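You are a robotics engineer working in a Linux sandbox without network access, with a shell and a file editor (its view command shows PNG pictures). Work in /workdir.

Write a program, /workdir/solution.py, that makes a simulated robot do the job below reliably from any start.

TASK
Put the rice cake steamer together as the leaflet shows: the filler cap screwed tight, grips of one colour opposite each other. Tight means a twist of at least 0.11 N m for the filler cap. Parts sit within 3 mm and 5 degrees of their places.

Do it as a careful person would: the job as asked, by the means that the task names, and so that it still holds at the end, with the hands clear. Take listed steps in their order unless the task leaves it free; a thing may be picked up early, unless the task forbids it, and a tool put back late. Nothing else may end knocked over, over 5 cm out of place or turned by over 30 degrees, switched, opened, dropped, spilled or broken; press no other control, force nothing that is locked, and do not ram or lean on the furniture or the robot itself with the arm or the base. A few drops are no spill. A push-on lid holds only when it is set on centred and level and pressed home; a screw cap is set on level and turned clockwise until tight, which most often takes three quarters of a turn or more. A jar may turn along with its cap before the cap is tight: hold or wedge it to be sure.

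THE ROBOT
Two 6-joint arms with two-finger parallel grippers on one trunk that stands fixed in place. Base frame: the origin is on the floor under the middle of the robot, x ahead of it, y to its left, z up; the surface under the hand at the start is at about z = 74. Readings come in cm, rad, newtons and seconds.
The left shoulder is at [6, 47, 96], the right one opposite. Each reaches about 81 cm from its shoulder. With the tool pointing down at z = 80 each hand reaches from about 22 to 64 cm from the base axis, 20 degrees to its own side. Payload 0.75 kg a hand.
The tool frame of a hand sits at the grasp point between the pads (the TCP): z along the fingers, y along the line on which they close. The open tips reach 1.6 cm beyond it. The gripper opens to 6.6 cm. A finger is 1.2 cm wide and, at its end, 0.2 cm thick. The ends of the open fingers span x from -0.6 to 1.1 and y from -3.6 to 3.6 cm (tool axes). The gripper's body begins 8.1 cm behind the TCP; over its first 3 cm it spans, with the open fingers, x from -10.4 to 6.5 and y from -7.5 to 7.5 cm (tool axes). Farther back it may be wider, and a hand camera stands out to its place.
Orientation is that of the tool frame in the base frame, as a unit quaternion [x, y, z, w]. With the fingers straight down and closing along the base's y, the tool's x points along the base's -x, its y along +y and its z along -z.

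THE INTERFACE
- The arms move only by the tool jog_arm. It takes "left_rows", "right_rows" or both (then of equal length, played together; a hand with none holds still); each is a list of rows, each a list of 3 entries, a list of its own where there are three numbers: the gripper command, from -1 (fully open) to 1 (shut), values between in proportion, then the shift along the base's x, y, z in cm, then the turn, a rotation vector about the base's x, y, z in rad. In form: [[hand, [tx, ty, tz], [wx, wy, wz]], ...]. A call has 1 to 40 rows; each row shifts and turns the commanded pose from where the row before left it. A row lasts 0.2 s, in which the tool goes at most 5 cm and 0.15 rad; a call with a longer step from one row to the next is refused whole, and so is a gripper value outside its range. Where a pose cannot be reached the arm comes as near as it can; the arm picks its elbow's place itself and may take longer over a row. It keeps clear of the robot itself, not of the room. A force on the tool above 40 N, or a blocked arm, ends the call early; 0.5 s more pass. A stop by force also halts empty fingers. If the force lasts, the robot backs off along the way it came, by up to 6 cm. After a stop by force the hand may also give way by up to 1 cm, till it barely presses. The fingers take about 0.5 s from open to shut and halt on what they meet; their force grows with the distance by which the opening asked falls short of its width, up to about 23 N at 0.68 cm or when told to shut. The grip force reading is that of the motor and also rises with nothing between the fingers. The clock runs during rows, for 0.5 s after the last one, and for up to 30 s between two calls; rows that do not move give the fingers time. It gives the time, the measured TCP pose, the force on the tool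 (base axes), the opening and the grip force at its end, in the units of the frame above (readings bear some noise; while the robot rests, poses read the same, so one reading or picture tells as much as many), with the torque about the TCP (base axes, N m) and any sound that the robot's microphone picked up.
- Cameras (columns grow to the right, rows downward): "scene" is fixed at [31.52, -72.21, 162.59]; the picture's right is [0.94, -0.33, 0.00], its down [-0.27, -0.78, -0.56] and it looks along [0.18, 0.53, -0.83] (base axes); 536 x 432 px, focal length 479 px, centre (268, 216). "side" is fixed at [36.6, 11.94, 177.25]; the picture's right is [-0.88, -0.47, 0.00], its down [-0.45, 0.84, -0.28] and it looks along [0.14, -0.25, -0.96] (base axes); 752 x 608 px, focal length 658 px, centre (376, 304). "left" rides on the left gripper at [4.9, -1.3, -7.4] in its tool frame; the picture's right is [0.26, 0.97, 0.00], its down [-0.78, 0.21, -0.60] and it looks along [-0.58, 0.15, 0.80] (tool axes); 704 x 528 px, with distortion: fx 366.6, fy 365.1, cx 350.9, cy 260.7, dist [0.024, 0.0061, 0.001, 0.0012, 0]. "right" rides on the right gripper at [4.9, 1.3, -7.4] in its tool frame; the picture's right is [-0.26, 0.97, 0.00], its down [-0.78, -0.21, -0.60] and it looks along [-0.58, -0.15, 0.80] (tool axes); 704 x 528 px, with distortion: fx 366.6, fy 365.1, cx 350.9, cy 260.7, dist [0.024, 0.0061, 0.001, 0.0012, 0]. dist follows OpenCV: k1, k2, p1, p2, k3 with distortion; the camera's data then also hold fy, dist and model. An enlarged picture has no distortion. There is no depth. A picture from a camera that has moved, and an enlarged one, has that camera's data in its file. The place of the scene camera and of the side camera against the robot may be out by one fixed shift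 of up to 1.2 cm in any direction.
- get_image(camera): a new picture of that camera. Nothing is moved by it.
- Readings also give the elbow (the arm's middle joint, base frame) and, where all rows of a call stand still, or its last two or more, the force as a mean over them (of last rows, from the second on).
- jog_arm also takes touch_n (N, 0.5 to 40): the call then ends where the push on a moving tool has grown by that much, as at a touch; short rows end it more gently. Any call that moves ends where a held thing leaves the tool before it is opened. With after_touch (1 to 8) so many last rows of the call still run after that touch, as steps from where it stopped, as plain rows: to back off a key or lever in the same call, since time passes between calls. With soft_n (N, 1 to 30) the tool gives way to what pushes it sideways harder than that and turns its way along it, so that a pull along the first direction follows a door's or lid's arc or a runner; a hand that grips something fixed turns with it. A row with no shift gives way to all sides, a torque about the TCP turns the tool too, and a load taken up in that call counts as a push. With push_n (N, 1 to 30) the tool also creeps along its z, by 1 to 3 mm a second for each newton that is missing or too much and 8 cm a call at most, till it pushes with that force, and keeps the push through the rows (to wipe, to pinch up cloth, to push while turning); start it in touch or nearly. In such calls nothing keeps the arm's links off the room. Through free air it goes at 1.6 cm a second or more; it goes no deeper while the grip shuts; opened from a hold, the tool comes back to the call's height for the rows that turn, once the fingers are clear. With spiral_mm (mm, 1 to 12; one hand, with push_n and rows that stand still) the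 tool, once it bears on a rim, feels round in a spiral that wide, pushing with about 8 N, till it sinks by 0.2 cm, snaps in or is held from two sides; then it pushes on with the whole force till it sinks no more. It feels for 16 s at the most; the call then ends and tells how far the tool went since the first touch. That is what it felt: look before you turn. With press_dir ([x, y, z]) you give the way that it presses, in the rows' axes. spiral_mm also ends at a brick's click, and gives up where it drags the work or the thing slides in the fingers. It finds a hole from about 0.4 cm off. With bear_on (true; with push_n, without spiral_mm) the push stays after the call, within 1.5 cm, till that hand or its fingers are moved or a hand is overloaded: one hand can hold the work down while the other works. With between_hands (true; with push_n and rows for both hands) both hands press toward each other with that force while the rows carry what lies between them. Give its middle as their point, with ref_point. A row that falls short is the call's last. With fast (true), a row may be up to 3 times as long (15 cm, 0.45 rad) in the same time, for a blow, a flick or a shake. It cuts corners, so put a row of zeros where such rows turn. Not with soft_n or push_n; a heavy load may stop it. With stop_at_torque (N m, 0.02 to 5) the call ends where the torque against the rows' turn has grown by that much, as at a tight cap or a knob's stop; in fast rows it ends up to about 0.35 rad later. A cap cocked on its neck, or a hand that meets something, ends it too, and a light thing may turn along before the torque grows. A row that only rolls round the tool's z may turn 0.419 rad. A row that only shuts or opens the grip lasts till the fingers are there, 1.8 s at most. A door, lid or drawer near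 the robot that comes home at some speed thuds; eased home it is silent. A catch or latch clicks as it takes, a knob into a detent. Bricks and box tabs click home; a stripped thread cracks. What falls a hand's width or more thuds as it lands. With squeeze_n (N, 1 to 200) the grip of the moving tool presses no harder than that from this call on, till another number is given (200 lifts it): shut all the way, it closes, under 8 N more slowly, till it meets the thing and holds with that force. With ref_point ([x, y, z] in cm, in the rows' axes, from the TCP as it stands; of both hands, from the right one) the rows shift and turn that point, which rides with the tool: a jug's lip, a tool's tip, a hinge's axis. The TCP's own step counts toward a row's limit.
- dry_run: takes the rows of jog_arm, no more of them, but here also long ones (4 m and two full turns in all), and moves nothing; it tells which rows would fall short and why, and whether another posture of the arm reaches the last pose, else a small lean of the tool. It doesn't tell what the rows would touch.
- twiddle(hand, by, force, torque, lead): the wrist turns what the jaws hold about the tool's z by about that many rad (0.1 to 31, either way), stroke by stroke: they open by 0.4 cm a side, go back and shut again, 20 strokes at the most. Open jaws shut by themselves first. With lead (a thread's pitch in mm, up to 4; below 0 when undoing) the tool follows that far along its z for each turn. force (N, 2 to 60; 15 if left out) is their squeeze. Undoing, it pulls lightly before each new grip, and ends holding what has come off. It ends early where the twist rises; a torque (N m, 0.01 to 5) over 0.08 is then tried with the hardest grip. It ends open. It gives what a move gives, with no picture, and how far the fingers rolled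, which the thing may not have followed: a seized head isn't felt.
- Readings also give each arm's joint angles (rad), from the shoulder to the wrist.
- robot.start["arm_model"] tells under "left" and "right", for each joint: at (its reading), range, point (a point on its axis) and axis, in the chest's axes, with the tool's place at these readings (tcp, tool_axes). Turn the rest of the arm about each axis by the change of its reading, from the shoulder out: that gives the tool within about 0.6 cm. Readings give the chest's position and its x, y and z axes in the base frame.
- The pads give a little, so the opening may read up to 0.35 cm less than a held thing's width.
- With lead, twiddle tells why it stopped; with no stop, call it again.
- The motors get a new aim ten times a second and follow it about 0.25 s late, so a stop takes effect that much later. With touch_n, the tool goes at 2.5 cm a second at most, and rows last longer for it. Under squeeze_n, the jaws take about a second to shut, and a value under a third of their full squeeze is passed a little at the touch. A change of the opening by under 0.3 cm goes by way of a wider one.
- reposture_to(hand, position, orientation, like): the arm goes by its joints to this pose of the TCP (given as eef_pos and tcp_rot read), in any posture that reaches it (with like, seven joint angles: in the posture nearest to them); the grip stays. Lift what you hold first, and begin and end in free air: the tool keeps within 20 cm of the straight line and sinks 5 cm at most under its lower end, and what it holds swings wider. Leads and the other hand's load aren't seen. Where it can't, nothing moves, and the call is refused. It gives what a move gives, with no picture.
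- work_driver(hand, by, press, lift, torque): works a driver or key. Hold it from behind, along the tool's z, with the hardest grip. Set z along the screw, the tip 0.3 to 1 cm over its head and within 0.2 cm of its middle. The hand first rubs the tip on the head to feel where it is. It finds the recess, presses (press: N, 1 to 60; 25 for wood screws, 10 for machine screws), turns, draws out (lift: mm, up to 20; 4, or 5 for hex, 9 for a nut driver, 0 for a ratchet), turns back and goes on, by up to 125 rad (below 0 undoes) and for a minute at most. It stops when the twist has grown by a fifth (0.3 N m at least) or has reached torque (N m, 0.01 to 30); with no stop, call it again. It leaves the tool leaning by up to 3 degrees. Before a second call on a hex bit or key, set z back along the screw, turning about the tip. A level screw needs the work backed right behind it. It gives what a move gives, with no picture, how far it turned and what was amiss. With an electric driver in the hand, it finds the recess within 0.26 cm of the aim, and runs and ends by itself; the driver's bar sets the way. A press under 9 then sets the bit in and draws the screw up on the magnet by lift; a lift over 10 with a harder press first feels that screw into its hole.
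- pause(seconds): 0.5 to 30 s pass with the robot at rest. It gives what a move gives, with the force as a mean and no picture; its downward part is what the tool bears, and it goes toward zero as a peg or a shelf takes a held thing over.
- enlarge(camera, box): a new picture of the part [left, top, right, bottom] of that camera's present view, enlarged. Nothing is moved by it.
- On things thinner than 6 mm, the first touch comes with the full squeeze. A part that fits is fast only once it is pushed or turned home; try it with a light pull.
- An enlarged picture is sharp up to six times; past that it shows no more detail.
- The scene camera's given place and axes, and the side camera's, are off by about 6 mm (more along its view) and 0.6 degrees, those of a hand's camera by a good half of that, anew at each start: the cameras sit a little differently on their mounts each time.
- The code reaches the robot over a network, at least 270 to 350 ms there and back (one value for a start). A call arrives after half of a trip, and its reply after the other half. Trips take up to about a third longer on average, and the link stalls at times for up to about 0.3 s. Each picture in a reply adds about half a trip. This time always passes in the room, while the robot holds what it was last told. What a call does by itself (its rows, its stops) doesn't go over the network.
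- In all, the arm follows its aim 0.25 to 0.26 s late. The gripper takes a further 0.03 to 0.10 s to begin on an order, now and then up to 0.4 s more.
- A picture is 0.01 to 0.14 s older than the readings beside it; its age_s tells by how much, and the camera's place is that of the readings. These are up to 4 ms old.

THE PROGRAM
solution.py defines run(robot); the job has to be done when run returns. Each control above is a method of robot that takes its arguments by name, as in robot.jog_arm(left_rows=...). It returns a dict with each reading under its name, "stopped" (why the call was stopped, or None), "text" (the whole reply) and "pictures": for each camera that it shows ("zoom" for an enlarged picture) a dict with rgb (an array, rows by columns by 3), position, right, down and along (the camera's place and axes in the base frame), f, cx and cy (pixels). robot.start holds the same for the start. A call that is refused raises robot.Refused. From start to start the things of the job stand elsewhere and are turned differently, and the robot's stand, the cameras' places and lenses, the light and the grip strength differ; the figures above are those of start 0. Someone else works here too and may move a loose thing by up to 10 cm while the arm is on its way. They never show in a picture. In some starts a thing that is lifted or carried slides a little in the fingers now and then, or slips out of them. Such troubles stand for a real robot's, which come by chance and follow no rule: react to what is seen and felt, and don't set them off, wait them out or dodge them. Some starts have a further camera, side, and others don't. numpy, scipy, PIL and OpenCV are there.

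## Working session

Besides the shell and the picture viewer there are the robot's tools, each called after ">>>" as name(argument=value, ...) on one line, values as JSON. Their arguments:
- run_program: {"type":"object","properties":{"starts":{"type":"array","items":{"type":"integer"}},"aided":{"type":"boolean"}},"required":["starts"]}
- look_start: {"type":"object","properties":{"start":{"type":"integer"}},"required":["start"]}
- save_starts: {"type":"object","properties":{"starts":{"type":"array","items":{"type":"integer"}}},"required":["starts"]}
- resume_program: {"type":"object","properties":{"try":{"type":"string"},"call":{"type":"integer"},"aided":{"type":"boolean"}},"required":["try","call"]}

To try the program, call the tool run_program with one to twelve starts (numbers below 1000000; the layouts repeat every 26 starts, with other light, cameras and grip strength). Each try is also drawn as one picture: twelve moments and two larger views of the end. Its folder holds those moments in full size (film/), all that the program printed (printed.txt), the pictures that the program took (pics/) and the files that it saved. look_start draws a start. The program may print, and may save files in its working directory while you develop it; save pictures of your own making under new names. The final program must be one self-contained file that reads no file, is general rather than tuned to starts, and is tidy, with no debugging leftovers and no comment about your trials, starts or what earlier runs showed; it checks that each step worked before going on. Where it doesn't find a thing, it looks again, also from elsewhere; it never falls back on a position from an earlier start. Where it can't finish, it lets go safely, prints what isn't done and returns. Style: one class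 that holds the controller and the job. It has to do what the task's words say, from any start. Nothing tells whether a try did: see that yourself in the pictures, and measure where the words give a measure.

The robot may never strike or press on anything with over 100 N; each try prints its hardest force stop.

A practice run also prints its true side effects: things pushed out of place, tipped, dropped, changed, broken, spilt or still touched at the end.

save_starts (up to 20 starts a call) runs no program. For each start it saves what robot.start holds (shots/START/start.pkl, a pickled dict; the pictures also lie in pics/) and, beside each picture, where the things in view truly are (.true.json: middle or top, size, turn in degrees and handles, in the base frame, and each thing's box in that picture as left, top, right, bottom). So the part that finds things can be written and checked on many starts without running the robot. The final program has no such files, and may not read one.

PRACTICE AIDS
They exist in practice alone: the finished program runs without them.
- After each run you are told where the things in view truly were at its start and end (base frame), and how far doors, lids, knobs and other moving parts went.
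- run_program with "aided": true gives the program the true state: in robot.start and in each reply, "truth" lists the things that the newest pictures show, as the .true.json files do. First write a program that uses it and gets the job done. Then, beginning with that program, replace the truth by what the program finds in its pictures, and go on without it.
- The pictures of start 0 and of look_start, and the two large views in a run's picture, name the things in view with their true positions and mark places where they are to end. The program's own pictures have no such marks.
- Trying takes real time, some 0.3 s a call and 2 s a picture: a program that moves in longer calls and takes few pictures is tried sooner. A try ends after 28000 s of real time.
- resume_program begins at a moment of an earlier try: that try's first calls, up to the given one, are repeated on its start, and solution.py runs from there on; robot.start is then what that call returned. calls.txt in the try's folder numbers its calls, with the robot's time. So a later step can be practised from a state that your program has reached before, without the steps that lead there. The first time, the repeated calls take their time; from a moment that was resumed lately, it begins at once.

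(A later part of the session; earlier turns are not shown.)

```bash
cd /workdir && sed -n 1,430p src/c_ctrl.py
```

```text
class Steamer:
    """The controller and the job. The right hand assembles; the left one hands things over.

    A step that does not work raises RuntimeError; the job then goes on from what is seen.
    """

    def __init__(self, robot):
        self.robot = robot
        self.state = robot.start
        self.things, self.seats, self.routes = [], [], None
        self.fixtures = [(0.0, 0.0, -9, 1.0, 0.0)]
        self.left, self.right = self.arms = [self.set_up_arm(name) for name in ('left', 'right')]

    def set_up_arm(self, name):
        ideal = make_arm(self.state['arm_model'][name], np.array(self.state['chest position']))
        p, R = self.reading(name)
        eye, axes = camera_of(self.state['pictures'][name])
        ideal.mount = R.T @ (eye - p), R.T @ axes
        arm = altered(ideal, name=name, ideal=ideal, q=inverse(ideal, p, R), lag=np.zeros(6), grip=-1.0,
                      hold=None, parked=False, balance=np.ones(3))
        set_errors(arm, 0 * ERROR_SPREAD)
        self.infer_aim(arm)
        return arm

    # ------------------------------------------------------------ moving

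    def reading(self, name):
        return np.array(self.state[name + '_eef_pos']), Rotation.from_quat(self.state[name + '_tcp_rot']).as_matrix()

    def pose(self, arm):
        """Where the tool really is."""
        return forward(arm, arm.q)

    def opening(self, arm):
        return self.state[arm.name + '_opening']

    def infer_aim(self, arm):
        """The commanded pose that goes with the readings and the friction taken up."""
        sag, band = droop(arm.ideal, arm.q)
        arm.aim = forward(arm.ideal, arm.q - sag + arm.lag * band)

    def jog(self, arm, steps, **options):
        """Plays (shift, twist) steps. Only a stop that the options ask for is no setback."""
        rows = [[arm.grip, list(map(float, shift)), list(map(float, twist))] for shift, twist in steps]
        arm.parked = False
        for first in range(0, len(rows), 40):
            self.state = self.robot.jog_arm(**{arm.name + '_rows': rows[first:first + 40]}, **options)
            arm.q = inverse(arm.ideal, *self.reading(arm.name))
            if self.state['stopped'] or options:
                arm.lag = np.zeros(6)
                self.infer_aim(arm)
            if arm.hold and self.opening(arm) < SHAPES[arm.hold.thing.kind].width - 1.2:
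                self.lose_hold(arm)
            if self.state['stopped'] and not options:
                raise RuntimeError(f"the {arm.name} arm was stopped: {self.state['stopped']}")

    def follow(self, arm, path, touching=False):
        """Runs through the poses, one to a row, taking up each joint's friction ahead of time."""
        steps, aim, joints, lag, turned = [], arm.aim, arm.q, arm.lag, arm.q
        for p, R in path:
            wanted = inverse(arm, p, R)
            moves = abs(wanted - joints) > 0.0006
            way = np.where(moves, np.sign(wanted - joints), lag)
            turned = np.where(way * lag < 0, joints, turned)
            lag, joints = way, np.where(moves, wanted, joints)
            sag, band = droop(arm.ideal, joints)
            command = joints - sag + lag * band
            p, R = forward(arm.ideal, command)
            shift, twist = p - aim[0], rotvec(R @ aim[1].T)
            parts = int(max(norm(shift) / 4.9, norm(twist) / 0.147)) + 1
            steps += [(shift / parts, twist / parts)] * parts
            aim = p, R
        self.jog(arm, steps + [STILL])
        if touching:
            arm.aim, arm.lag = aim, lag
        else:
            travelled = (arm.q - turned) * lag > 0.004
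            arm.lag = np.where(travelled, np.sign(lag), np.clip((command + sag - arm.q) / band, -1, 1))
            self.infer_aim(arm)

    def line(self, arm, start, end, step):
        """Poses along a straight line, turning with the arm's bearing, slower at both ends."""
        (p0, R0), (p1, R1) = start, end
        swings = [bearing(turn(2, -bearing(p - arm.shoulder) - np.pi / 2) @ R[:, 1]) for p, R in (start, end)]
        lean0, lean1 = (turn(2, -bearing(p - arm.shoulder) - swing) @ R for (p, R), swing in zip((start, end), swings))
        twist = rotvec(lean1 @ lean0.T)
        angle = abs(swings[1] - swings[0]) + norm(twist)
        count = int(max(norm(p1 - p0) / step, angle / 0.11, norm(rotvec(R1 @ R0.T)) / 0.11)) + 1
        weights = np.r_[0.5, np.ones(count - 1), 0.5] if count > 2 else np.ones(count)
        poses = []
        for share in np.cumsum(weights) / weights.sum():
            p = p0 + share * (p1 - p0)
            R = turn(2, bearing(p - arm.shoulder) + np.interp(share, (0, 1), swings)) @ rot(share * twist) @ lean0
            poses.append((within_reach(arm, p, R), R))
        return poses

    def glide(self, arm, p, R, step=1.0, touching=False):
        self.follow(arm, self.line(arm, self.pose(arm), (p, R), step), touching)

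    def rise(self, arm, by, step=1.0):
        p, R = self.pose(arm)
        self.glide(arm, p + by * UP, R, step)

    def steer(self, arm, offset, goal, step=0.3, within=np.inf):
        """Lowers a point that rides with the tool onto goal, in steps corrected from the readings.

        Sinking all the while keeps the joints' friction on one side. False if something holds the tool up.
        """
        def miss():
            p, R = self.pose(arm)
            return axes @ (goal - p - R @ offset)

        radial = heading(bearing(goal - arm.shoulder))
        axes = np.array([radial, np.cross(UP, radial), UP])
        play = droop(arm.ideal, arm.q)[1][0] * apart(goal, arm.shoulder)
        gain, owed, spare, now = 0.8, 0.0, 3, miss()
        while now[2] < -0.08 or (spare and norm(now[:2]) > within):
            spare -= now[2] >= -0.08
            across = 0.8 * now[1] + (np.sign(now[1]) - arm.lag[0]) * 0.9 * play * (abs(now[1]) > 0.035)
            move = np.array([np.clip(gain * now[0], -0.4, 0.4), across, np.clip(now[2], -step, -0.03)])
            rows = int(-move[2] / 0.35) + 1
            self.jog(arm, [(move @ axes / rows, STILL[1])] * rows + [STILL])
            arm.aim = arm.aim[0] + move @ axes, arm.aim[1]
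            before, now = now, miss()
            short = move - (before - now)
            arm.lag[0] = np.clip(arm.lag[0] + short[1] / play, -1, 1)
            gain = min(1.5 * gain, 2.0) if abs(now[0]) > 0.04 and now[0] / (before[0] + 1e-9) > 0.7 else 0.8
            owed = max(owed - short[2], 0.0)
            if owed > 0.5:
                return False
        return True

    def travel(self, arm, p, R):
        """Goes to a pose by the lowest way that clears everything."""
        other = self.left if arm is self.right else self.right
        if not other.parked and apart(p, other.shoulder) < apart(p, arm.shoulder) + 50:
            self.park(other)
        ends = self.pose(arm), (p, R)
        solids, outline = self.solids(), hand_outline(self.opening(arm))
        needed = [min(self.room(arm, *end, solids, outline).min(), 2.5) - 0.1 for end in ends]
        best = None
        for height, inward in sorted(((z, d) for z in np.arange(min(ends[0][0][2], p[2]), 118, 2.0) for d in (0, 10)),
                                     key=sum):
            tops = [(within_reach(arm, np.r_[at[:2], max(at[2], height)], axes), axes) for at, axes in ends]
            middle = [(at - inward * heading(bearing(at - arm.shoulder)), axes) for at, axes in tops if inward]
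            corners = [ends[0], tops[0], *middle, tops[1], ends[1]]
            legs = [(a, b) for a, b in zip(corners, corners[1:]) if norm(a[0] - b[0]) > 0.01 or a[1] is not b[1]]
            spare = min(self.room(arm, at, axes, solids, outline).min()
                        - min(2.5, *(need + 0.4 * apart(at, end[0]) for need, end in zip(needed, ends)))
                        for leg in legs for at, axes in self.line(arm, *leg, 1.5))
            if best is None or spare > best[0]:
                best = spare, legs
            if spare > 0:
                break
        self.follow(arm, [pose for leg in best[1] for pose in self.line(arm, *leg, 2.2 if arm.hold else 3.0)])

    def park(self, arm):
        azimuth = -0.15 * np.sign(arm.shoulder[1])
        arm.parked = True
        self.travel(arm, np.r_[(arm.shoulder + 28 * heading(azimuth))[:2], 104], orient(azimuth))
        arm.parked = True

    def set_fingers(self, arm, opening):
        arm.grip = float(np.clip(1 - 2 * opening / FULL_OPENING, -1, 1))
        self.jog(arm, [STILL])

    # ------------------------------------------------------------ planning

    def loose(self):
        return [thing for thing in self.things if thing.seat is None and thing.kind != 'pot']

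    def solids(self, *without):
        """Everything that stands about, as upright cylinders."""
        absent = [arm.hold.thing for arm in self.arms if arm.hold] + list(without)
        present = [t for t in self.things if not t.lost and not any(t is other for other in absent)]
        return np.array([s for t in present for s in solids_of(t)] + self.fixtures)

    def room(self, arm, p, R, solids, outline, carried=True):
        """The gap between the arm, with what it holds, and each solid."""
        wrist, elbow = p - arm.hand * R[:, 2], elbow_of(arm, inverse(arm, p, R))
        points = [outline @ R.T + p, np.linspace(wrist, elbow, 12) - 4.5 * UP]
        if arm.hold and carried:
            points.append(p + (arm.hold.foot + underside(arm.hold.thing.kind) @ arm.hold.axes.T) @ R.T)
        return gaps(np.vstack(points), solids)

    def grasp_pose(self, kind, foot, azimuth, tilt):
        shape, R = SHAPES[kind], orient(azimuth, tilt)
        height = shape.tip + (FINGER_END - shape.pad) * np.cos(tilt) + 0.55 * np.sin(tilt)
        return foot + height * UP - shape.pad * R[:, 2], R

    def best_azimuth(self, arm, kind, foot, tilt, solids, lift, play):
        """The cheapest way to have the open fingers about a part at foot, and lift higher: (cost, azimuth)."""
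        outline = hand_outline(SHAPES[kind].width + play)
        best = np.inf, None
        for swing in np.radians(sorted(range(-108, 109, 12), key=abs)):
            azimuth = bearing(foot - arm.shoulder) + swing
            p, R = self.grasp_pose(kind, foot, azimuth, tilt)
            cost = abs(swing) * (0.3 + 2 * tilt) + max(strain(arm, p, R), strain(arm, p + lift * UP, R))
            if cost >= best[0]:
                continue
            room = np.minimum(*(self.room(arm, p + z * UP, R, solids, outline, False) for z in (0, lift)))
            cost += 1.5 * (np.clip(1.6 - room, 0, None) ** 2).sum()
            if room.min() > 0.05 and cost < best[0]:
                best = cost, azimuth
        return best

    def plan_carry(self, arm, thing, spots, tilts, lift=4.0):
        """The best of the spots to bring a thing to, with the hand's tilt and its azimuths at both ends."""
        best, around = Record(cost=np.inf), self.solids()
        for tilt in np.radians(tilts):
            if spots and spots[0].cost + 4 * tilt ** 2 < best.cost:
                first, azimuth = self.best_azimuth(arm, thing.kind, thing.p, tilt, around, 4.0, PLAY_TO_TAKE)
                reach = STRETCH + arm.hand * np.sin(tilt)
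                for spot in [spot for spot in spots if reach - 36 < apart(spot.foot, arm.shoulder) < reach][:40]:
                    effort = first + 4 * tilt ** 2
                    if spot.cost + effort < best.cost:
                        solids = self.solids(thing, *spot.blockers)
                        more, final = self.best_azimuth(arm, thing.kind, spot.foot, tilt, solids, lift, PLAY_TO_LEAVE)
                        if spot.cost + effort + more < best.cost:
                            best = altered(spot, cost=spot.cost + effort + more, effort=effort + more + 3,
                                           thing=thing, arm=arm, tilt=tilt, azimuth=azimuth, final=final)
        return best if best.cost < np.inf else None

    def spots_for(self, thing, stops=(), reserved=()):
        """Places on the table for a thing, off the pot's way through the stops and the reserved places, best first.

        For a disc they may have small parts on them, which then have to go first.
        """
        radius = SHAPES[thing.kind].radius
        inset = min(radius + 2, 7)
        feet = level_grid(self.table[0] + inset, self.table[1] - inset, 2.0, TABLE)
        small = [t for t in self.loose() if radius > 5 > SHAPES[t.kind].radius and t.kind != 'tube']
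        blocks = np.array([apart(feet, t.p) < berth(t) for t in small]).reshape(-1, len(feet))
        solids = self.solids(thing, *small)
        gap = (apart(feet[:, None], solids[:, :2]) - solids[:, 3] - radius
               - np.clip(solids[:, 4] - TABLE - 6, 0, 12) / 4).min(1)
        for a, b in [*zip([self.pot.p, *stops], stops), *zip(reserved, reserved)]:
            gap = np.minimum(gap, off_segment(feet, a, b) - berth(thing) + 0.8)
        if stops:
            gap[self.shaded(thing, feet, stops[-1])] = 0
        cost = np.interp(apart(feet, self.right.shoulder), *COST_OF_REACH) + 0.02 * apart(feet, thing.p)
        cost += 0.4 * np.clip(4 - gap, 0, None) + 2.5 * blocks.sum(0)
        if radius < 5 and not self.lid.seat:
            cost += 0.15 * np.clip(18 - apart(feet, MIDDLE), 0, None)
        return [Record(foot=feet[k], cost=cost[k], seat=None, blockers=[t for t, b in zip(small, blocks[:, k]) if b])
                for k in np.argsort(cost) if gap[k] > 1.5]

    def shaded(self, thing, place, pot):
        """Whether the pot would stand on a small part's place, or where the hand leans in to reach it."""
        out = apart(place, self.right.shoulder)[..., None]
        lean = np.clip(out - 55, 0, 10) * (SHAPES[thing.kind].radius < 5)
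        return off_segment(pot, place, place + (self.right.shoulder - place) * lean / out) < berth(thing)

    def in_the_way(self, thing, a, b):
        """Whether a thing hinders the pot on the legs from a to b."""
        passing = np.minimum(berth(thing), apart(thing.p, a) - 0.3)
        return (off_segment(thing.p, a, b) < passing) | (apart(thing.p, b) < berth(thing))

    def plan_hop(self, thing, limit=np.inf, reserved=()):
        """How to set a thing down within limit of the right shoulder, or else first something that is in its way.

        If it cannot get off the pot's way at once, it first comes nearer.
        """
        early, late = self.routes
        nearer = min(limit, max(apart(thing.p, self.right.shoulder) - 4, 0))
        for stops, within in ((early + late * (thing is not self.guard), limit), (early, limit), ([], nearer)):
            spots = [spot for spot in self.spots_for(thing, stops, reserved)
                     if apart(spot.foot, thing.p) > 4 and apart(spot.foot, self.right.shoulder) < within]
            plan = cheapest(self.plan_carry(arm, thing, spots, HOP_TILTS) for arm in self.arms)
            if plan:
                return self.plan_hop(plan.blockers[0], reserved=[plan.foot]) if plan.blockers else plan
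        return None

    def plan_install(self, thing, seat):
        """How the right hand brings a thing to its seat, letting go as low as the hand can get."""
        tilts = (0,) if thing.kind == 'cap' else INSTALL_TILTS
        for drop in (0.5, 2.0, 3.5) if thing.kind == 'grip' else (0.0,):
            spot = Record(foot=self.foot_of(seat) + drop * UP, cost=0.0, seat=seat, blockers=[])
            plan = self.plan_carry(self.right, thing, [spot], tilts, seat.entry + 1.6 - drop)
            if plan:
                return plan
        return None

    def plan_drag(self, goal):
        """The arm and the tool poses that slide the pot to goal with shut fingers.

        They pull inside its leading wall, or for a short way push outside the trailing one.
        """
        shape, start, outline = SHAPES['pot'], self.pot.p, hand_outline(0.0)
        way, solids = (goal - start) / apart(goal, start), self.solids(self.pot, *self.placed())
        walls = (shape.bore, -shape.radius) if apart(goal, start) < LONGEST_PUSH + 2 else (shape.bore,)
        plans = []
        for arm, wall, tilt in product(self.arms, walls, np.radians(HOP_TILTS)):
            poses, cost = [], 2 + tilt ** 2 + (wall < 0)
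            for middle, slack in ((start, 1.2), (goal, 0.0)):
                R = orient(bearing(middle + wall * way - arm.shoulder), tilt)
                finger = np.linspace(outline[:12], outline[36:48], 20).reshape(-1, 3) @ R.T
                lift = shape.height - HOOK_DEPTH - finger[:, 2].min()
                lead = (finger[finger[:, 2] + lift < shape.height] @ way).max()
                poses.append((middle + (wall - lead - slack) * way + lift * UP, R))
                over_rim = gaps(outline[60:] @ R.T + poses[-1][0], np.array(solids_of(altered(self.pot, p=middle))))
                cost += strain(arm, *poses[-1]) + 10 * max(0.7 - over_rim[0], 0)
            if cost < np.inf:
                room = min(self.room(arm, *pose, solids, outline).min() for pose in self.line(arm, *poses, 3.0))
                cost += 10 * max(1.0 - room, 0)
                plans.append(Record(thing=self.pot, foot=goal, seat=None, cost=cost, effort=cost, arm=arm,
                                    poses=poses, way=way))
        return cheapest(plans)

    def routes_from(self, start, reach, things, count):
        """Some different routes, as lists of stops, that bring the pot within reach of the right shoulder."""
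        radius = SHAPES['pot'].radius
        pegs = np.array([solid for solid in self.fixtures if solid[4] == PEG_TOP])
        nodes = level_grid(self.table[0] + radius - 2, self.table[1] - radius + 1, 2.0, TABLE)
        nodes = np.vstack([start, nodes[nodes[:, 1] < start[1] + 4]])
        a, b = nodes[:, None], nodes[None]
        way = (b - a) / (apart(a, b)[..., None] + 1e-6)
        pull, push = (np.min([np.maximum(*(apart(end + wall * way, arm.shoulder) for end in (a, b)))
                              for arm in self.arms], 0) for wall in (6.5, -12.0))
        out = np.where(apart(a, b) < LONGEST_PUSH, np.minimum(pull, np.maximum(push, 66)), pull)
        cost = 2 + 0.03 * apart(a, b) + np.where(out < 69.5, 0.3 * np.clip(out - 63, 0, None), np.inf)
        for peg in pegs:
            cost[off_segment(peg[:2], a[..., :2], b[..., :2]) < min(radius + 4, apart(start, peg) - 0.1)] = np.inf
        for thing in things:
            cost += self.in_the_way(thing, a, b) * (3.0 if thing.kind in ('lid', 'guard') else 2.0)
        total, previous = dijkstra(np.where(np.isfinite(cost), cost, 0), indices=0, return_predecessors=True)
        total += np.interp(apart(nodes, self.right.shoulder) - reach, (-20, -10, -5, -2, 0, 0.1), (8, 0, 0, 1, 3, 99))
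        if reach == WORK_REACH:
            total += 0.5 * np.clip(15 - apart(nodes[:, None], pegs).min(1), 0, None)
            total += 0.4 * np.clip(28 - apart(nodes, MIDDLE), 0, None)
        while count and total.min() < 99:
            route = [int(total.argmin())]
            total[apart(nodes, nodes[route[0]]) < 5], count = np.inf, count - 1
            while route[-1]:
                route.append(previous[route[-1]])
            yield list(nodes[route[-2::-1]])

    def choose_routes(self):
        """Picks the pot's way to where the guard can go in, and on to where the work is done."""
        things = [thing for thing in self.loose() if thing.kind != 'tube']
        others, least = [thing for thing in things if thing is not self.guard], np.inf
        self.routes = [], []
        if not self.lid.seat:
            for early in [[]] if self.guard.seat else self.routes_from(self.pot.p, GUARD_REACH, things, 8):
                for late in self.routes_from([self.pot.p, *early][-1], WORK_REACH, others, 3):
                    effort = self.rehearse((early, late), least)
                    if effort < least:
                        least, self.routes = effort, (early, late)

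    def rehearse(self, routes, bound):
        """The effort for the rest of the job by these routes, worked out on a copy of the map."""
        twin, effort = copy(self), 0.0
        twin.things, twin.seats, twin.pot, twin.guard, twin.lid, twin.routes = deepcopy(
            (self.things, self.seats, self.pot, self.guard, self.lid, routes))
        while twin.next_seat():
            move = twin.next_move()
            waiting = len(twin.seats) - len(twin.placed())
            if move is None or effort + 4 * waiting > min(bound, 250):
                return 250 + waiting
            effort += move.effort
            twin.book(move)
        return effort

    def next_move(self):
        """The next pull at the pot, hop of a part or step of the leaflet; None if there is no way on."""
        early, late = self.routes
        route = early or (late if self.guard.seat else [])
        if route:
            for thing in sorted(self.loose(), key=lambda t: (SHAPES[t.kind].radius > 5, t.p[0])):
                if thing.kind != 'tube' and (self.in_the_way(thing, self.pot.p, route[0])
                                             or len(early + late) == 1 and self.shaded(thing, thing.p, route[0])):
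                    return self.plan_hop(thing)
            return self.plan_drag(route[0])
        seat = self.next_seat()
        things = [t for t in self.loose() if t.kind == seat.kind and t.colour == seat.colour]
        things.sort(key=lambda t: (apart(t.p, self.foot_of(seat)) > 2,
                                   apart(t.p, self.pot.p if t.kind == 'tube' else self.right.shoulder)))
        moves = chain((self.plan_install(thing, seat) for thing in things),
                      (self.plan_hop(thing, max(apart(thing.p, self.right.shoulder) - 4, 58)) for thing in things))
        return next(filter(None, moves), None)

    def book(self, move):
        """Enters a move into the map."""
        move.thing.p = move.foot
        if move.thing is self.pot:
            next(filter(None, self.routes)).pop(0)
        else:
            move.thing.axes = turn(2, bearing(move.thing.axes[:, 0]) + move.final - move.azimuth)
        if move.seat:
            move.seat.part, move.thing.seat = move.thing, move.seat
            self.lid.capped |= move.thing.kind == 'cap'
        self.restack()

    # ------------------------------------------------------------ looking

    def look(self, arm):
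        picture = self.robot.get_image(camera=arm.name)['pictures'][arm.name]
        arm.view = make_view(arm, picture, self.opening(arm))
        arm.q = arm.view.q
        return arm.view

    def viewpoint(self, arm, thing, poses):
        """Of the tool poses, the best to see a thing from, past the fingers and what they hold; early ones win ties."""
        solids, outline = self.solids(thing), hand_outline(self.opening(arm))
        around, marks = self.solids(), marks_of(thing)
        places = thing.p + np.vstack([0 * UP, ring(0.6, 0, 4)])
        best = None
        for rank, (p, R) in enumerate(poses):
            p = within_reach(arm, p, R)
            view = altered(arm.view, eye=p + R @ arm.mount[0], axes=R @ arm.mount[1])
            seen = match(view, marks, places, thing.axes, 0.3, 6, solids)[1].mean()
            merit = min(seen, 0.9) - 0.004 * rank - max(1.2 - self.room(arm, p, R, around, outline).min(), 0)
            if best is None or merit > best[0]:
                best = merit, p, R
        return best[1:]

    def locate(self, view, thing, within):
        """Measures a thing that stands near its known place; false if it is not there."""
        pose = measure(view, thing, within, self.solids(thing))
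        if pose.score < 0.35 or pose.share < 0.5 or pose.seen < 0.2:
            return False
        thing.p, thing.axes = pose.p, pose.axes
        self.restack()
        return True

    def confirm(self, arm, thing, within):
        """Looks at a thing from where the hand is; a thing that is not there has to be searched for."""
        if not self.locate(self.look(arm), thing, within):
```

```bash
cd /workdir && sed -n 430,842p src/c_ctrl.py; cat src/dev.py; cat rv.py
```

```text
        if not self.locate(self.look(arm), thing, within):
            thing.lost = True
            raise RuntimeError(f'the {thing.kind} is not where it was')

    def overlook(self, arm, place, views):
        """Pictures of a place from poses given as (how far short of it, height, swing, tilt)."""
        arm.grip, azimuth = -1.0, bearing(place - arm.shoulder)
        for back, height, swing, tilt in views:
            R = orient(azimuth + swing, tilt)
            p = np.r_[(place - back * heading(azimuth))[:2], height]
            self.travel(arm, within_reach(arm, p + 1.5 * heading(azimuth), R) - 1.5 * heading(azimuth), R)
            yield self.look(arm)

    def sweep(self):
        """Pictures of the whole table from both hands."""
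        views = []
        for arm in self.arms:
            inward = -np.sign(arm.shoulder[1])
            arm.grip = -1.0
            for reach, height, *angles in SURVEY:
                angle, swing, tilt = np.radians(angles) * [inward, inward, 1]
                if arm is self.right or angles[0] > 0:
                    p, R = np.r_[(arm.shoulder + reach * heading(angle))[:2], height], orient(angle + swing, tilt)
                    self.travel(arm, within_reach(arm, p, R), R)
                    views.append(self.look(arm))
            arm.balance = white_balance([view for view in views if view.arm is arm])
        return views

    def places_for(self, kind, low=(26, -82), high=(84, 70)):
        return level_grid(low, high, 0.35, TABLE + RACK_BOARD * (kind == 'tube'))

    def survey(self):
        """Finds all parts and the table's edges, and calibrates both arms on what they see."""
        views, sightings = self.sweep(), []
        for kind, colour, _ in PARTS:
            sort = make_thing(kind, colour, None)
            for view in views if SHAPES[kind].radius < 5 else ():
                places = self.places_for(kind)
                for found in detect(view, sort, places[apart(places, view.eye) < 62], 0.72 if kind == 'seal' else 0.55):
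                    sightings += sightings_of(view, sort, found.p) if found.seen > 0.8 else []
        calibrate(self.arms, views, [s for s in sightings if s.label.startswith(('cap', 'grip'))], (6, 4, 3, 2))
        if calibrate(self.arms, views, sightings, (2, 1, 0.5, 0.3, 0.2)) > 0.35:
            raise RuntimeError('the views of the table do not agree')
        self.things = []
        for kind, colour, count in PARTS:
            places = find(views, make_thing(kind, colour, None), self.places_for(kind), count, self.solids())
            if len(places) < count:
                raise RuntimeError(f'only {len(places)} of {count} found: {colour or ""} {kind}')
            self.things += [make_thing(kind, colour, p) for p in places]
        self.pot, self.guard, self.lid = (next(t for t in self.things if t.kind == k) for k in ('pot', 'guard', 'lid'))
        overview = list(views)
        for arm, disc in ((self.right, self.guard), (self.left, self.lid)):
            views += self.overlook(arm, disc.p, CLOSE_UPS)
            views += self.overlook(arm, self.pot.p, CLOSE_UPS[:1])
        self.refine(views)
        self.map_table(overview)

    def refine(self, views):
        """Calibrates on the parts' outlines, and places each part by the view that shows it best."""
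        sightings, best = [], []
        for thing in self.things:
            solids, shown = self.solids(thing), []
            for view in views:
                if apart(thing.p, view.eye) < 55 and match(
                        view, marks_of(thing, False), thing.p[None], thing.axes, 0.3, solids=solids)[1][0] > 0.7:
                    pose = measure(view, thing, 1.2, solids, rise=0.5)
                    if pose.share > 0.65 and pose.score > 0.4:
                        sightings += sightings_of(view, thing, pose.p, pose.axes)
                        shown.append((pose.share * pose.seen / norm(pose.p - view.eye), view))
            best.append(max(shown, key=lambda entry: entry[0], default=(0, None))[1])
        calibrate(self.arms, views, sightings, (0.5, 0.3, 0.15, 0.08))
        for thing, view in zip(self.things, best):
            if view:
                self.locate(view, thing, 1.2)

    def map_table(self, views):
        """The table's usable corners, and the rack and the wall as fixed solids."""
        low = np.min([t.p[:2] - SHAPES[t.kind].radius for t in self.things], 0)
        high = np.max([t.p[:2] + SHAPES[t.kind].radius for t in self.things], 0)
        x, y, _ = np.eye(3)
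        along_x, along_y = np.arange(2, 24.0)[:, None] * x, np.arange(0, high[1] - low[1])[:, None] * y
        corner = np.r_[low, TABLE]
        front = low[0] - min(table_edge(views, corner, -x, along_y), 8)
        left = high[1] + table_edge(views, np.r_[low[0], high[1], TABLE], y, along_x)
        right = max(low[1] - min(table_edge(views, corner, -y, along_x), 25), min(left - TABLE_WIDTH, low[1]))
        self.table = np.array([[front, right], [max(self.pot.p[0] + SHAPES['pot'].radius + 2, LEAFLET_EDGE), left]])
        pegs = np.array(sorted((t.p for t in self.things if t.kind == 'tube'), key=lambda p: p[1]))
        overhang = (pegs[-1] - pegs[0]) / 12
        board = np.linspace(pegs[0] - overhang, pegs[-1] + overhang, 8)
        self.fixtures = ([(p[0], p[1], -9, 3.0, TABLE + RACK_BOARD) for p in board]
                         + [(p[0], p[1], -9, 0.95, PEG_TOP) for p in pegs] + [(55, left + 500, -9, 500, 200)])

    def search(self, thing):
        """Finds a lost thing again: first around its last place, then on the whole table."""
        arm = min(self.arms, key=lambda arm: apart(thing.p, arm.shoulder))
        for scope in (16, 40, 160):
            views = list(self.overlook(arm, thing.p, OVERLOOKS)) if scope < 100 else self.sweep()
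            places = self.places_for(thing.kind, np.maximum(thing.p[:2] - scope, self.table[0]),
                                     np.minimum(thing.p[:2] + scope, (84, self.table[1, 1])))
            places[:, 2] = thing.p[2]
            for place in find(views, thing, places, 1, self.solids()):
                thing.p, thing.lost = place, False
                self.restack()
                return
            arm = self.right
        raise LookupError(f'the {thing.kind} is nowhere to be seen')

    # ------------------------------------------------------------ handling

    def held_pose(self, arm, foot, azimuth):
        """The tool pose that has the held part upright with its foot at foot."""
        R = orient(azimuth, arm.hold.tilt)
        R = rot(np.cross(R @ arm.hold.axes[:, 2], UP)) @ R
        return foot - R @ arm.hold.foot, R

    def lose_hold(self, arm):
        thing, (p, R) = arm.hold.thing, self.pose(arm)
        thing.p, thing.lost = np.r_[(p + R @ arm.hold.foot)[:2], TABLE], True
        arm.hold = None
        raise RuntimeError(f'the {thing.kind} has left the fingers')

    def check_hold(self, arm):
        """Measures how the part sits in the fingers. Gives the picture, with the part masked."""
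        view, hold = self.look(arm), arm.hold
        pose = measure_held(view, hold.thing, hold)
        hold.sure = pose.share > 0.45
        if hold.sure:
            hold.foot, hold.axes = view.R.T @ (pose.p - view.p), view.R.T @ pose.axes
        shape = SHAPES[hold.thing.kind]
        outline = np.vstack([ring(shape.radius, z, 24) for z in (0, shape.height if shape.radius < 5 else 1)])
        cover(view, project(view, view.p + (hold.foot + outline @ hold.axes.T) @ view.R.T), 4)
        return view

    def pick(self, plan):
        arm, thing, shape = plan.arm, plan.thing, SHAPES[plan.thing.kind]
        above = shape.height - shape.tip + 1.2 if thing.kind != 'lid' else 2.5
        p, R = self.grasp_pose(thing.kind, thing.p, plan.azimuth, plan.tilt)
        arm.grip = -1.0
        self.travel(arm, within_reach(arm, p + (above + 3) * UP - 3 * R[:, 2], R), R)
        self.confirm(arm, thing, 3.0)
        if apart(p, self.grasp_pose(thing.kind, thing.p, plan.azimuth, plan.tilt)[0]) > 1.2:
            raise RuntimeError(f'the {thing.kind} has moved')
        arm.grip = 1 - 2 * (shape.width + PLAY_TO_TAKE) / FULL_OPENING
        self.glide(arm, self.grasp_pose(thing.kind, thing.p + above * UP, plan.azimuth, plan.tilt)[0], R, 1.2)
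        self.confirm(arm, thing, 0.8)
        p = self.grasp_pose(thing.kind, thing.p, plan.azimuth, plan.tilt)[0]
        self.glide(arm, p + 0.7 * UP, R, 0.8)
        reached = self.steer(arm, 0 * UP, p, 0.45)
        if reached:
            self.set_fingers(arm, 0)
        if not reached or not -0.45 < self.opening(arm) - shape.width < (1.1 if thing.kind == 'lid' else 0.25):
            thing.lost = True
            raise RuntimeError(f'the fingers missed the {thing.kind}')
        p, R = self.pose(arm)
        foot = R.T @ (thing.p - p)
        arm.hold = Record(thing=thing, tilt=plan.tilt, azimuth=plan.azimuth, foot=foot * [1, 0, 1], axes=R.T @ thing.axes,
                          sure=False, origin=altered(plan, foot=thing.p, final=plan.azimuth, seat=None))
        around = self.solids()
        around = around[apart(around, thing.p) < around[:, 3] + shape.radius - 0.3]
        self.rise(arm, max(around[:, 4].max(initial=0) + 1.2 - thing.p[2], 2.5), 0.7)
        self.check_hold(arm)

    def let_go(self, arm):
        arm.hold = None
        self.set_fingers(arm, self.opening(arm) + 0.15 + PLAY_TO_LEAVE)

    def put_down(self, plan):
        arm, thing = plan.arm, plan.arm.hold.thing
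        shape = SHAPES[thing.kind]
        self.travel(arm, *self.held_pose(arm, plan.foot + 2.5 * UP, plan.final))
        self.check_hold(arm)
        self.glide(arm, *self.held_pose(arm, plan.foot + 0.6 * UP, plan.final), 0.8)
        self.steer(arm, arm.hold.foot, plan.foot - 0.05 * UP, 0.4)
        self.let_go(arm)
        self.book(plan)
        self.rise(arm, min(shape.height - shape.tip, 3) + 3)
        self.set_fingers(arm, FULL_OPENING)
        self.confirm(arm, thing, 1.5)

    def drag(self, plan):
        arm, start, goal = plan.arm, self.pot.p, plan.foot
        if not self.locate(next(self.overlook(arm, start, OVERLOOKS)), self.pot, 3.0):
            self.pot.lost = True
        if self.pot.lost or apart(self.pot.p, start) > 1.5:
            raise RuntimeError('the pot has moved')
        plan = self.plan_drag(goal) or plan
        arm, ((p, R), end) = plan.arm, plan.poses
        arm.grip = 1.0
        self.travel(arm, within_reach(arm, p + (HOOK_DEPTH + 3) * UP, R), R)
        self.glide(arm, p, R, 0.8)
        self.glide(arm, *end, 0.9, touching=True)
        self.book(plan)
        self.glide(arm, end[0] - 1.8 * plan.way, end[1])
        self.rise(arm, HOOK_DEPTH + 3)
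        if not self.locate(next(self.overlook(arm, goal, OVERLOOKS)), self.pot, 4.0):
            self.pot.lost = True

    # ------------------------------------------------------------ the job

    def lay_out_seats(self):
        """The leaflet's steps in order. A seat lies on a base; a part enters it so far above its foot."""
        def seat(kind, base, offset, entry, colour=None):
            return Record(kind=kind, colour=colour, base=base, offset=offset, entry=entry, part=None)

        pot, nozzle, feet = SHAPES['pot'].height, SHAPES['nozzle'].height, ring(NOZZLE_CIRCLE, LID_PLATE, 4)
        ring_height = SHAPES['seal'].height
        self.seats = [seat('guard', self.pot, LEDGE * UP, pot - LEDGE), seat('lid', self.pot, (pot - SPIGOT) * UP, SPIGOT),
                      seat('cap', self.lid, CAP_SEAT * UP, NECK_TOP - CAP_SEAT)]
        self.seats += [seat('seal', self.lid, foot, nozzle) for foot in feet]
        self.seats += [seat('tube', self.lid, foot + ring_height * UP, nozzle - ring_height) for foot in feet]
        self.seats += [seat('grip', self.lid, foot + ring_height * UP, SHAPES['tube'].height, colour)
                       for foot, colour in zip(feet, ('green', 'purple') * 2)]

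    def foot_of(self, seat):
        return seat.base.p + seat.base.axes @ seat.offset

    def placed(self):
        return [seat.part for seat in self.seats if seat.part]

    def restack(self):
        """Moves the parts that are in place along with the pot or the lid."""
        if self.seats and self.lid.seat:
            self.pot.p = np.r_[self.lid.p[:2], TABLE]
        for thing in self.placed():
            thing.p = self.foot_of(thing.seat)

    def guide_of(self, seat):
        """What a small part is lowered onto."""
        foot = self.foot_of(seat)
        if seat.kind == 'grip':
            return min((t for t in self.placed() if t.kind == 'tube'), key=lambda t: apart(t.p, foot))
        return make_thing('neck' if seat.kind == 'cap' else 'nozzle', None, np.r_[foot[:2], self.lid.p[2] + LID_PLATE])

    def sight_pot(self, plan):
        """Measures the pot from just above the pose in which a disc will go in."""
        arm = plan.arm
        p, R = self.grasp_pose('guard', self.pot.p + 18 * UP, plan.final, plan.tilt)
        arm.grip = -1.0
        self.travel(arm, within_reach(arm, p - 3 * heading(plan.final), R), R)
        self.confirm(arm, self.pot, 2.0)

    def sight_guide(self, arm, seat, azimuth):
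        """Measures the top of the nozzle, neck or tube in one picture with the held part."""
        guide = self.guide_of(seat)
        top = guide.p + SHAPES[guide.kind].height * UP
        out, side = heading(azimuth), heading(azimuth + np.pi / 2)
        shifts = [z * UP + x * out + y * side for z in (2.5, 4, 6) for x in (1.5, 0, 3, -2) for y in (0, 3, -3)]
        poses = [self.held_pose(arm, top + shift, azimuth) for shift in shifts]
        for _ in range(2):
            p, R = self.viewpoint(arm, guide, poses)
            self.travel(arm, p, R)
            pose = measure(self.check_hold(arm), guide, 1.5, self.solids(guide), lean=0.03 * (guide.kind == 'tube'))
            if pose.score > 0.35 and pose.share > 0.55 and pose.seen > 0.4:
                return pose.p + SHAPES[guide.kind].height * pose.axes[:, 2]
            poses = [other for other in poses if apart(other[0], p) > 2.5]
        self.lid.lost = True
        raise RuntimeError(f'the {guide.kind} is not where it was')

    def enter(self, arm, seat, azimuth):
        """Brings the held part's foot just into its seat; false if it catches."""
        small = seat.base is self.lid
        if small:
            mouth = self.sight_guide(arm, seat, azimuth)
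        else:
            mouth = self.foot_of(seat) + seat.entry * UP
            self.travel(arm, *self.held_pose(arm, mouth + 3 * UP, azimuth))
            self.check_hold(arm)
        self.glide(arm, *self.held_pose(arm, mouth + 2.1 * UP, azimuth), 0.8)
        self.glide(arm, *self.held_pose(arm, mouth + 1.4 * UP, azimuth), 0.35)
        self.check_hold(arm)
        if not arm.hold.sure or (arm.view.R @ arm.hold.axes)[2, 2] < np.cos(0.05):
            return False
        depth = min(seat.entry, 1.1)
        if not (self.steer(arm, arm.hold.foot, mouth + 0.25 * UP, 0.3, 0.06)
                and self.steer(arm, arm.hold.foot, mouth - depth * UP, 0.45)):
< truncated lines 276-279 >
...)

    def screw(self, arm):
        """Turns the held cap clockwise till it is tight. Pressing on it keeps the lid from turning along."""
        turned = 0.0
        while turned < 4 * np.pi:
            if ROLL_LIMIT - arm.q[5] < 0.4:
                hold = arm.hold
                self.let_go(arm)
                self.jog(arm, [(0 * UP, -0.3 * arm.aim[1][:, 2])] * 10)
                self.set_fingers(arm, 0)
                arm.hold = hold
            roll, rows = arm.q[5], min(int((ROLL_LIMIT - arm.q[5]) / SCREW_STEP), 40)
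            self.jog(arm, [(0 * UP, SCREW_STEP * arm.aim[1][:, 2])] * rows, push_n=CAP_PUSH, stop_at_torque=TIGHT_TWIST)
            turned += max(arm.q[5] - roll, 0.1)
            if self.state['stopped']:
                return
        raise RuntimeError('the cap does not get tight')

    def install(self, plan):
        arm, thing, seat, azimuth = plan.arm, plan.thing, plan.seat, plan.final
        if seat.base is self.pot:
            self.sight_pot(plan)
        self.pick(plan)
        if thing.kind == 'cap':
            azimuth = bearing(self.lid.p - arm.shoulder) + ROLL_LIMIT - 0.15 + arm.offsets[5]
        for _ in range(4 if seat.base is self.lid else 2):
            if self.enter(arm, seat, azimuth):
                break
            self.rise(arm, 2.5, 0.6)
        else:
            raise RuntimeError(f'the {thing.kind} does not go in')
        if thing.kind == 'cap':
            self.screw(arm)
        elif seat.entry > 1.1:
            p, R = self.pose(arm)
            foot = p + R @ arm.hold.foot
            goal = np.r_[(self.foot_of(seat) if thing.kind == 'grip' else foot)[:2], plan.foot[2]]
            self.glide(arm, p + goal - foot + 0.4 * UP, R, 0.5, touching=True)
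            self.steer(arm, arm.hold.foot, goal - 0.05 * UP, 0.45)
        self.let_go(arm)
        self.book(plan)
        top = self.solids()[apart(self.solids(), thing.p) < 7, 4].max()
        self.rise(arm, top + 3 - self.pose(arm)[0][2])
        self.inspect(arm, seat)

    def inspect(self, arm, seat):
        """Looks whether a part sits in its seat. If it does not, it counts as loose again."""
        thing, azimuth = seat.part, bearing(seat.part.p - arm.shoulder)
        poses = [(np.r_[(thing.p - back * heading(azimuth + swing))[:2], z], orient(azimuth + swing))
                 for z in (thing.p[2] + 11, 100) for back in (6, 10, 14) for swing in (0, 0.6, -0.6, 1.2, -1.2, 2, -2)]
        self.set_fingers(arm, FULL_OPENING)
        self.look(arm)
        for _ in range(2):
            p, R = self.viewpoint(arm, thing, poses)
            self.travel(arm, p, R)
            view = self.look(arm)
            self.locate(view, seat.base, 1.0)
            pose = measure_seated(view, thing, seat.entry, self.solids(thing))
            if pose.share > 0.5 and norm(pose.p - thing.p) < 0.3 and pose.axes[2, 2] > np.cos(pose.limit):
                if thing is self.lid:
                    self.locate(view, thing, 1.0)
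                return
            poses = [other for other in poses if apart(other[0], p) > 5]
        seat.part = thing.seat = None
        thing.p, thing.axes, thing.lost = pose.p, pose.axes, pose.share < 0.5
        raise RuntimeError(f'the {thing.kind} does not sit in its place')

    def next_seat(self):
        """The first open step; among like ones the farthest, so that no hand reaches over a tall part."""
        waiting = [seat for seat in self.seats if not seat.part]
        return max((seat for seat in waiting if seat.kind == waiting[0].kind),
                   key=lambda seat: apart(self.foot_of(seat), self.right.shoulder), default=None)

    def advance(self):
        """Does the next thing that the state of the table calls for."""
        if not self.seats:
            self.survey()
            return self.lay_out_seats()
        for thing in self.things:
            if thing.lost:
                return self.search(thing)
        move = self.routes and self.next_move()
        if not move:
            self.choose_routes()
            move = self.next_move()
        if not move:
            raise LookupError(f'the {self.next_seat().kind} cannot be brought to its place')
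        if move.thing is self.pot:
            self.drag(move)
        elif move.seat:
            self.install(move)
        else:
            self.pick(move)
            self.put_down(move)

    def recover(self):
        """Frees both hands after a setback: what they hold goes down on the table."""
        for arm in self.arms:
            if arm.hold:
                thing, solids, plans = arm.hold.thing, self.solids(), []
                for spot in self.spots_for(thing):
                    if not spot.blockers and len(plans) < 20:
                        cost, final = self.best_azimuth(arm, thing.kind, spot.foot, arm.hold.tilt, solids, 4.0, 1.0)
                        if cost < np.inf:
                            plans.append(altered(spot, cost=spot.cost + cost, arm=arm, thing=thing, final=final,
                                                 azimuth=arm.hold.azimuth))
                self.put_down(cheapest(plans) or arm.hold.origin)
            elif not arm.parked:
                self.set_fingers(arm, max(self.opening(arm) + 1.5, 4.5))
                self.rise(arm, 4.0)

    def attempt(self, action):
        """Whether the action went through without a setback."""
        try:
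            action()
        except (RuntimeError, self.robot.Refused) as setback:
            print(f'Setback: {setback}')
            return False
        return True

    def work(self):
        setbacks, smooth = 0, True
        try:
            for _ in range(120):
                if setbacks > 25 or (self.seats and not self.next_seat()):
                    break
                smooth = self.attempt(self.advance if smooth else self.recover)
                setbacks += not smooth
        except LookupError as reason:
            print(f'Cannot go on: {reason}')
        for arm in self.arms:
            self.attempt(lambda: self.park(arm))
        undone = [seat.kind for seat in self.seats if not seat.part] if self.seats else ['everything']
        print('Not done: ' + ', '.join(undone) if undone else 'The steamer is put together.')


import pickle, time, sys, traceback
np.set_printoptions(precision=2, suppress=True, linewidth=250)
NAMES={'steamer pot':'pot','splash guard':'guard','steamer lid':'lid','filler cap':'cap','rubber seal':'seal','bamboo tube':'tube','woven grip':'grip'}
def V(x): return '('+' '.join('%.2f'%v for v in np.ravel(x))+')'
def tap(name):
    f=globals()[name]
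    def g(view,thing,*a,**k):
        r=f(view,thing,*a,**k); DEV.measured(name,view,thing,r,a,k); return r
    globals()[name]=g
class Dev(Steamer):
    def __init__(s,robot):
        global DEV; DEV=s
        s.out=open('log.txt','w'); s.truth=robot.start.get('truth',[]); s.n=0; s.meta=[]; s.last={}; s.quiet=False; s.t0=time.time()
        super().__init__(robot)
        for n in('measure','measure_held','measure_seated'): tap(n)
    def log(s,*a): print('%.0f'%s.state['time_s'],*a,file=s.out,flush=True)
    def true_of(s,kind,p,truth=None):
        base={'nozzle':'lid','neck':'lid'}.get(kind,kind)
        c=[t for t in (truth or s.truth) if NAMES.get(t['name'])==base]
        if not c: return np.full(3,np.nan),np.nan
        h=UP*SHAPES[base].height/2; t=min(c,key=lambda t:norm(np.array(t['centre'])-h-p)); f=np.array(t['centre'])-h
        if kind=='neck': f=f+LID_PLATE*UP
        if kind=='nozzle':
            N=f+ring(NOZZLE_CIRCLE,LID_PLATE,4,np.radians(t['yaw']+45)); f=N[apart(N,p).argmin()]
        return f,t['tilt']
    def measured(s,name,view,thing,r,a,k):
        if s.quiet or sys._getframe(2).f_code.co_name=='measure_seated': return
        who=sys._getframe(2).f_code.co_name; who=sys._getframe(3).f_code.co_name if who in('locate','check_hold') else who
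        mid=r.p+(r.axes[:,2]-UP)*SHAPES[thing.kind].height/2; f,tilt=s.true_of(thing.kind,mid,view.truth)
        ref=view.p+view.R@a[0].foot if name=='measure_held' else thing.p
        s.log('  #%d'%view.n,name[8:] or 'see',who,thing.kind,V(r.p),'chg',V(r.p-ref),'err',V(mid-f),'lean %.1f/%.1f'%(np.degrees(np.arccos(min(r.axes[2,2],1))),tilt),'sh %.2f n %d'%(r.share,r.count),'sc %.2f seen %.2f'%(r.score,r.seen) if hasattr(r,'score') else '')
        s.meta[view.n-1]['calls'].append((name,who,deepcopy(altered(thing,seat=bool(thing.seat))),[altered(x,thing=None,origin=None) if isinstance(x,Record) else x for x in a],k))
    def look(s,arm):
        r=s.robot.get_image(camera=arm.name); picture=r['pictures'][arm.name]; s.truth=r.get('truth',[]); s.n+=1
        arm.view=make_view(arm,picture,s.opening(arm)); arm.q=arm.view.q; arm.view.n=s.n; arm.view.truth=s.truth
        s.meta.append(dict(hand=arm.name,pic=dict(picture,rgb=None),opening=s.opening(arm),truth=s.truth,errors=arm.errors,balance=arm.balance,calls=[],who=sys._getframe(1).f_code.co_name))
        return arm.view
    def jog(s,arm,steps,**o):
        try: super().jog(arm,steps,**o)
        finally:
            T=s.state['text']; h=[l for l in T.split('\n') if 'heard' in l]
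            if s.state['stopped'] or h or o: s.log('  jog',arm.name,o,'STOP',s.state['stopped'],h,'roll %.2f'%arm.q[5],'z %.2f'%s.pose(arm)[0][2],'F',s.state[arm.name+'_contact_force'],'T',s.state[arm.name+'_torque'],'open',s.opening(arm),arm.hold and s.true_of(arm.hold.thing.kind,s.pose(arm)[0],s.state.get('truth')))
            if o: s.log('   ',T.replace('\n',' | ')[:400],[(t['name'],t['yaw']) for t in s.state.get('truth',[]) if NAMES.get(t['name']) in('lid','pot','cap')])
    def steer(s,arm,offset,goal,step=.3,within=np.inf):
        t=s.state['time_s']; p,R=s.pose(arm); m0=p+R@offset-goal
        r=super().steer(arm,offset,goal,step,within); p,R=s.pose(arm)
        x=''
        if arm.hold: f,tilt=s.true_of(arm.hold.thing.kind,p+R@offset,s.state.get('truth')); x='true %s tilt %.1f'%(V(f),tilt)
        s.log('  steer',r,'from',V(m0),'to',V(p+R@offset-goal),'%.0fs'%(s.state['time_s']-t),'F',s.state[arm.name+'_contact_force'],x); return r
    def survey(s):
        s.quiet=True
        try: super().survey()
        finally: s.quiet=False
        T=list({(t['name'],*np.round(t['centre'][:2])):t for m in s.meta for t in m['truth']}.values())
        s.log('SURVEY',s.table.ravel(),'real %.0f'%(time.time()-s.t0))
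        for a in s.arms: s.log('  ',a.name,V(1e3*a.errors[:6]),V(a.errors[6:9]),V(a.errors[11:14]),V(a.balance))
        for t in s.things: s.log('  ',t.kind,t.colour or '',V(t.p),'err',V(t.p-s.true_of(t.kind,t.p,T)[0]))
    def choose_routes(s):
        super().choose_routes(); s.log('ROUTES',s.routes,'real %.0f'%(time.time()-s.t0))
    def pick(s,plan):
        s.log('INSTALL' if plan.seat else 'HOP',plan.arm.name,plan.thing.kind,V(plan.thing.p),'>',V(plan.foot),'tilt %.0f'%np.degrees(plan.tilt),'swing %.0f %.0f'%tuple(np.degrees(a-bearing(p-plan.arm.shoulder)) for a,p in((plan.azimuth,plan.thing.p),(plan.final,plan.foot))),'effort %.1f'%plan.effort)
        super().pick(plan); s.log('  open',s.opening(plan.arm))
    def drag(s,plan):
        s.log('DRAG',plan.arm.name,V(s.pot.p),'>',V(plan.foot),'cost %.1f'%plan.cost); super().drag(plan)
    def enter(s,arm,seat,az):
        r=super().enter(arm,seat,az); s.log('  ENTER',seat.kind,r); return r
    def search(s,thing):
        s.log('SEARCH',thing.kind,V(thing.p)); super().search(thing); s.log('  found',V(thing.p),s.true_of(thing.kind,thing.p))
    def attempt(s,action):
        def act():
            try: action()
            except Exception as e: s.log('SETBACK',repr(e)); raise
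        return super().attempt(act)
def run(robot):
    s=Dev(robot)
    try: s.work()
    except Exception: s.log(traceback.format_exc()); print(traceback.format_exc()[-600:])
    s.log('END real %.0f'%(time.time()-s.t0))
    pickle.dump(dict(ideal={a.name:vars(a.ideal) for a in s.arms},meta=s.meta),open('meta.pkl','wb'))
exec(open('src/a_head.py').read()+open('src/b_vision.py').read())
import pickle,glob,sys,time
np.set_printoptions(precision=2,suppress=True,linewidth=220)
NAMES={'steamer pot':'pot','splash guard':'guard','steamer lid':'lid','filler cap':'cap','rubber seal':'seal','bamboo tube':'tube','woven grip':'grip'}
class Run:
    def __init__(s,d):
        s.d=d; s.D=pickle.load(open(f'runs/{d}/meta.pkl','rb')); s.meta=s.D['meta']
        s.files=sorted((f for f in glob.glob(f'runs/{d}/pics/*.png') if not f.split('/')[-1].startswith('000_') and f.endswith(('left.png','right.png'))),key=lambda f:int(f.split('/')[-1].split('_')[0]))
        assert len(s.files)>=len(s.meta),(len(s.files),len(s.meta))
    def view(s,n):
        m=s.meta[n-1]; ideal=Record(**s.D['ideal'][m['hand']]); arm=altered(ideal,ideal=ideal,name=m['hand'],balance=m['balance']); set_errors(arm,m['errors'])
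        rgb=cv2.imread(s.files[n-1])[...,::-1].copy(); v=make_view(arm,dict(m['pic'],rgb=rgb),m['opening']); v.rgb=rgb; v.truth=m['truth']; v.calls=m['calls']; return v
    def calls(s,name=None,kind=None):
        for n,m in enumerate(s.meta,1):
            for c in m['calls']:
                if (not name or c[0]==name) and (not kind or c[2].kind in kind.split()): yield n,c
def true_of(truth,kind,p):
    base={'nozzle':'lid','neck':'lid'}.get(kind,kind)
    c=[t for t in truth if NAMES.get(t['name'])==base]
    if not c: return np.full(3,np.nan),np.nan
    h=UP*SHAPES[base].height/2; t=min(c,key=lambda t:norm(np.array(t['centre'])-h-p)); f=np.array(t['centre'])-h
    if kind=='neck': f=f+LID_PLATE*UP
    if kind=='nozzle':
        N=f+ring(NOZZLE_CIRCLE,LID_PLATE,4,np.radians(t['yaw']+45)); f=N[apart(N,p).argmin()]
    return f,t['tilt']
def overlay(v,thing,pose,solids=(),scale=1):
    im=np.clip(v.rgb*np.float32(v.arm.balance)*(150/np.percentile(v.rgb,70)),0,255).astype(np.uint8); im=cv2.resize(im,None,fx=scale,fy=scale,interpolation=cv2.INTER_CUBIC)
    point,normal,pixel,hit=edges(v,marks_of(thing),pose.p,pose.axes,2,solids); at=project(v,pose.p+point@pose.axes.T); good=hit&(abs(((at-pixel)*normal).sum(1))<1.2)
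    for u,g in zip(at,good): cv2.circle(im,tuple(np.round((u+.5)*scale-.5).astype(int)),1,(0,255,0) if g else (255,0,0),-1)
    return im[...,::-1]
def redo(v,c):
    name,who,thing,a,k=c
    pose=globals()[name](v,thing,*a,**k); return pose,(a[1] if name!='measure_held' else ())
def sheet(ims,cols=2,out='tmp/m1.png'):
    while len(ims)%cols: ims.append(0*ims[0])
    cv2.imwrite(out,np.vstack([np.hstack(ims[k:k+cols]) for k in range(0,len(ims),cols)]))
if __name__=='__main__':
    ims=[]
    for a in sys.argv[1:]:
        if '_' in a: R=Run(a); continue
        v=R.view(int(a))
        if v.calls:
            c=v.calls[-1]; pose,S=redo(v,c); im=overlay(v,c[2],pose,S).copy(); print(a,c[0],c[1],c[2].kind,pose.p,round(pose.share,2))
        else: im=v.rgb[...,::-1].copy()
        cv2.putText(im,f'{R.d} #{a}',(5,15),0,.5,(0,255,255)); ims.append(im)
    sheet(ims)
```

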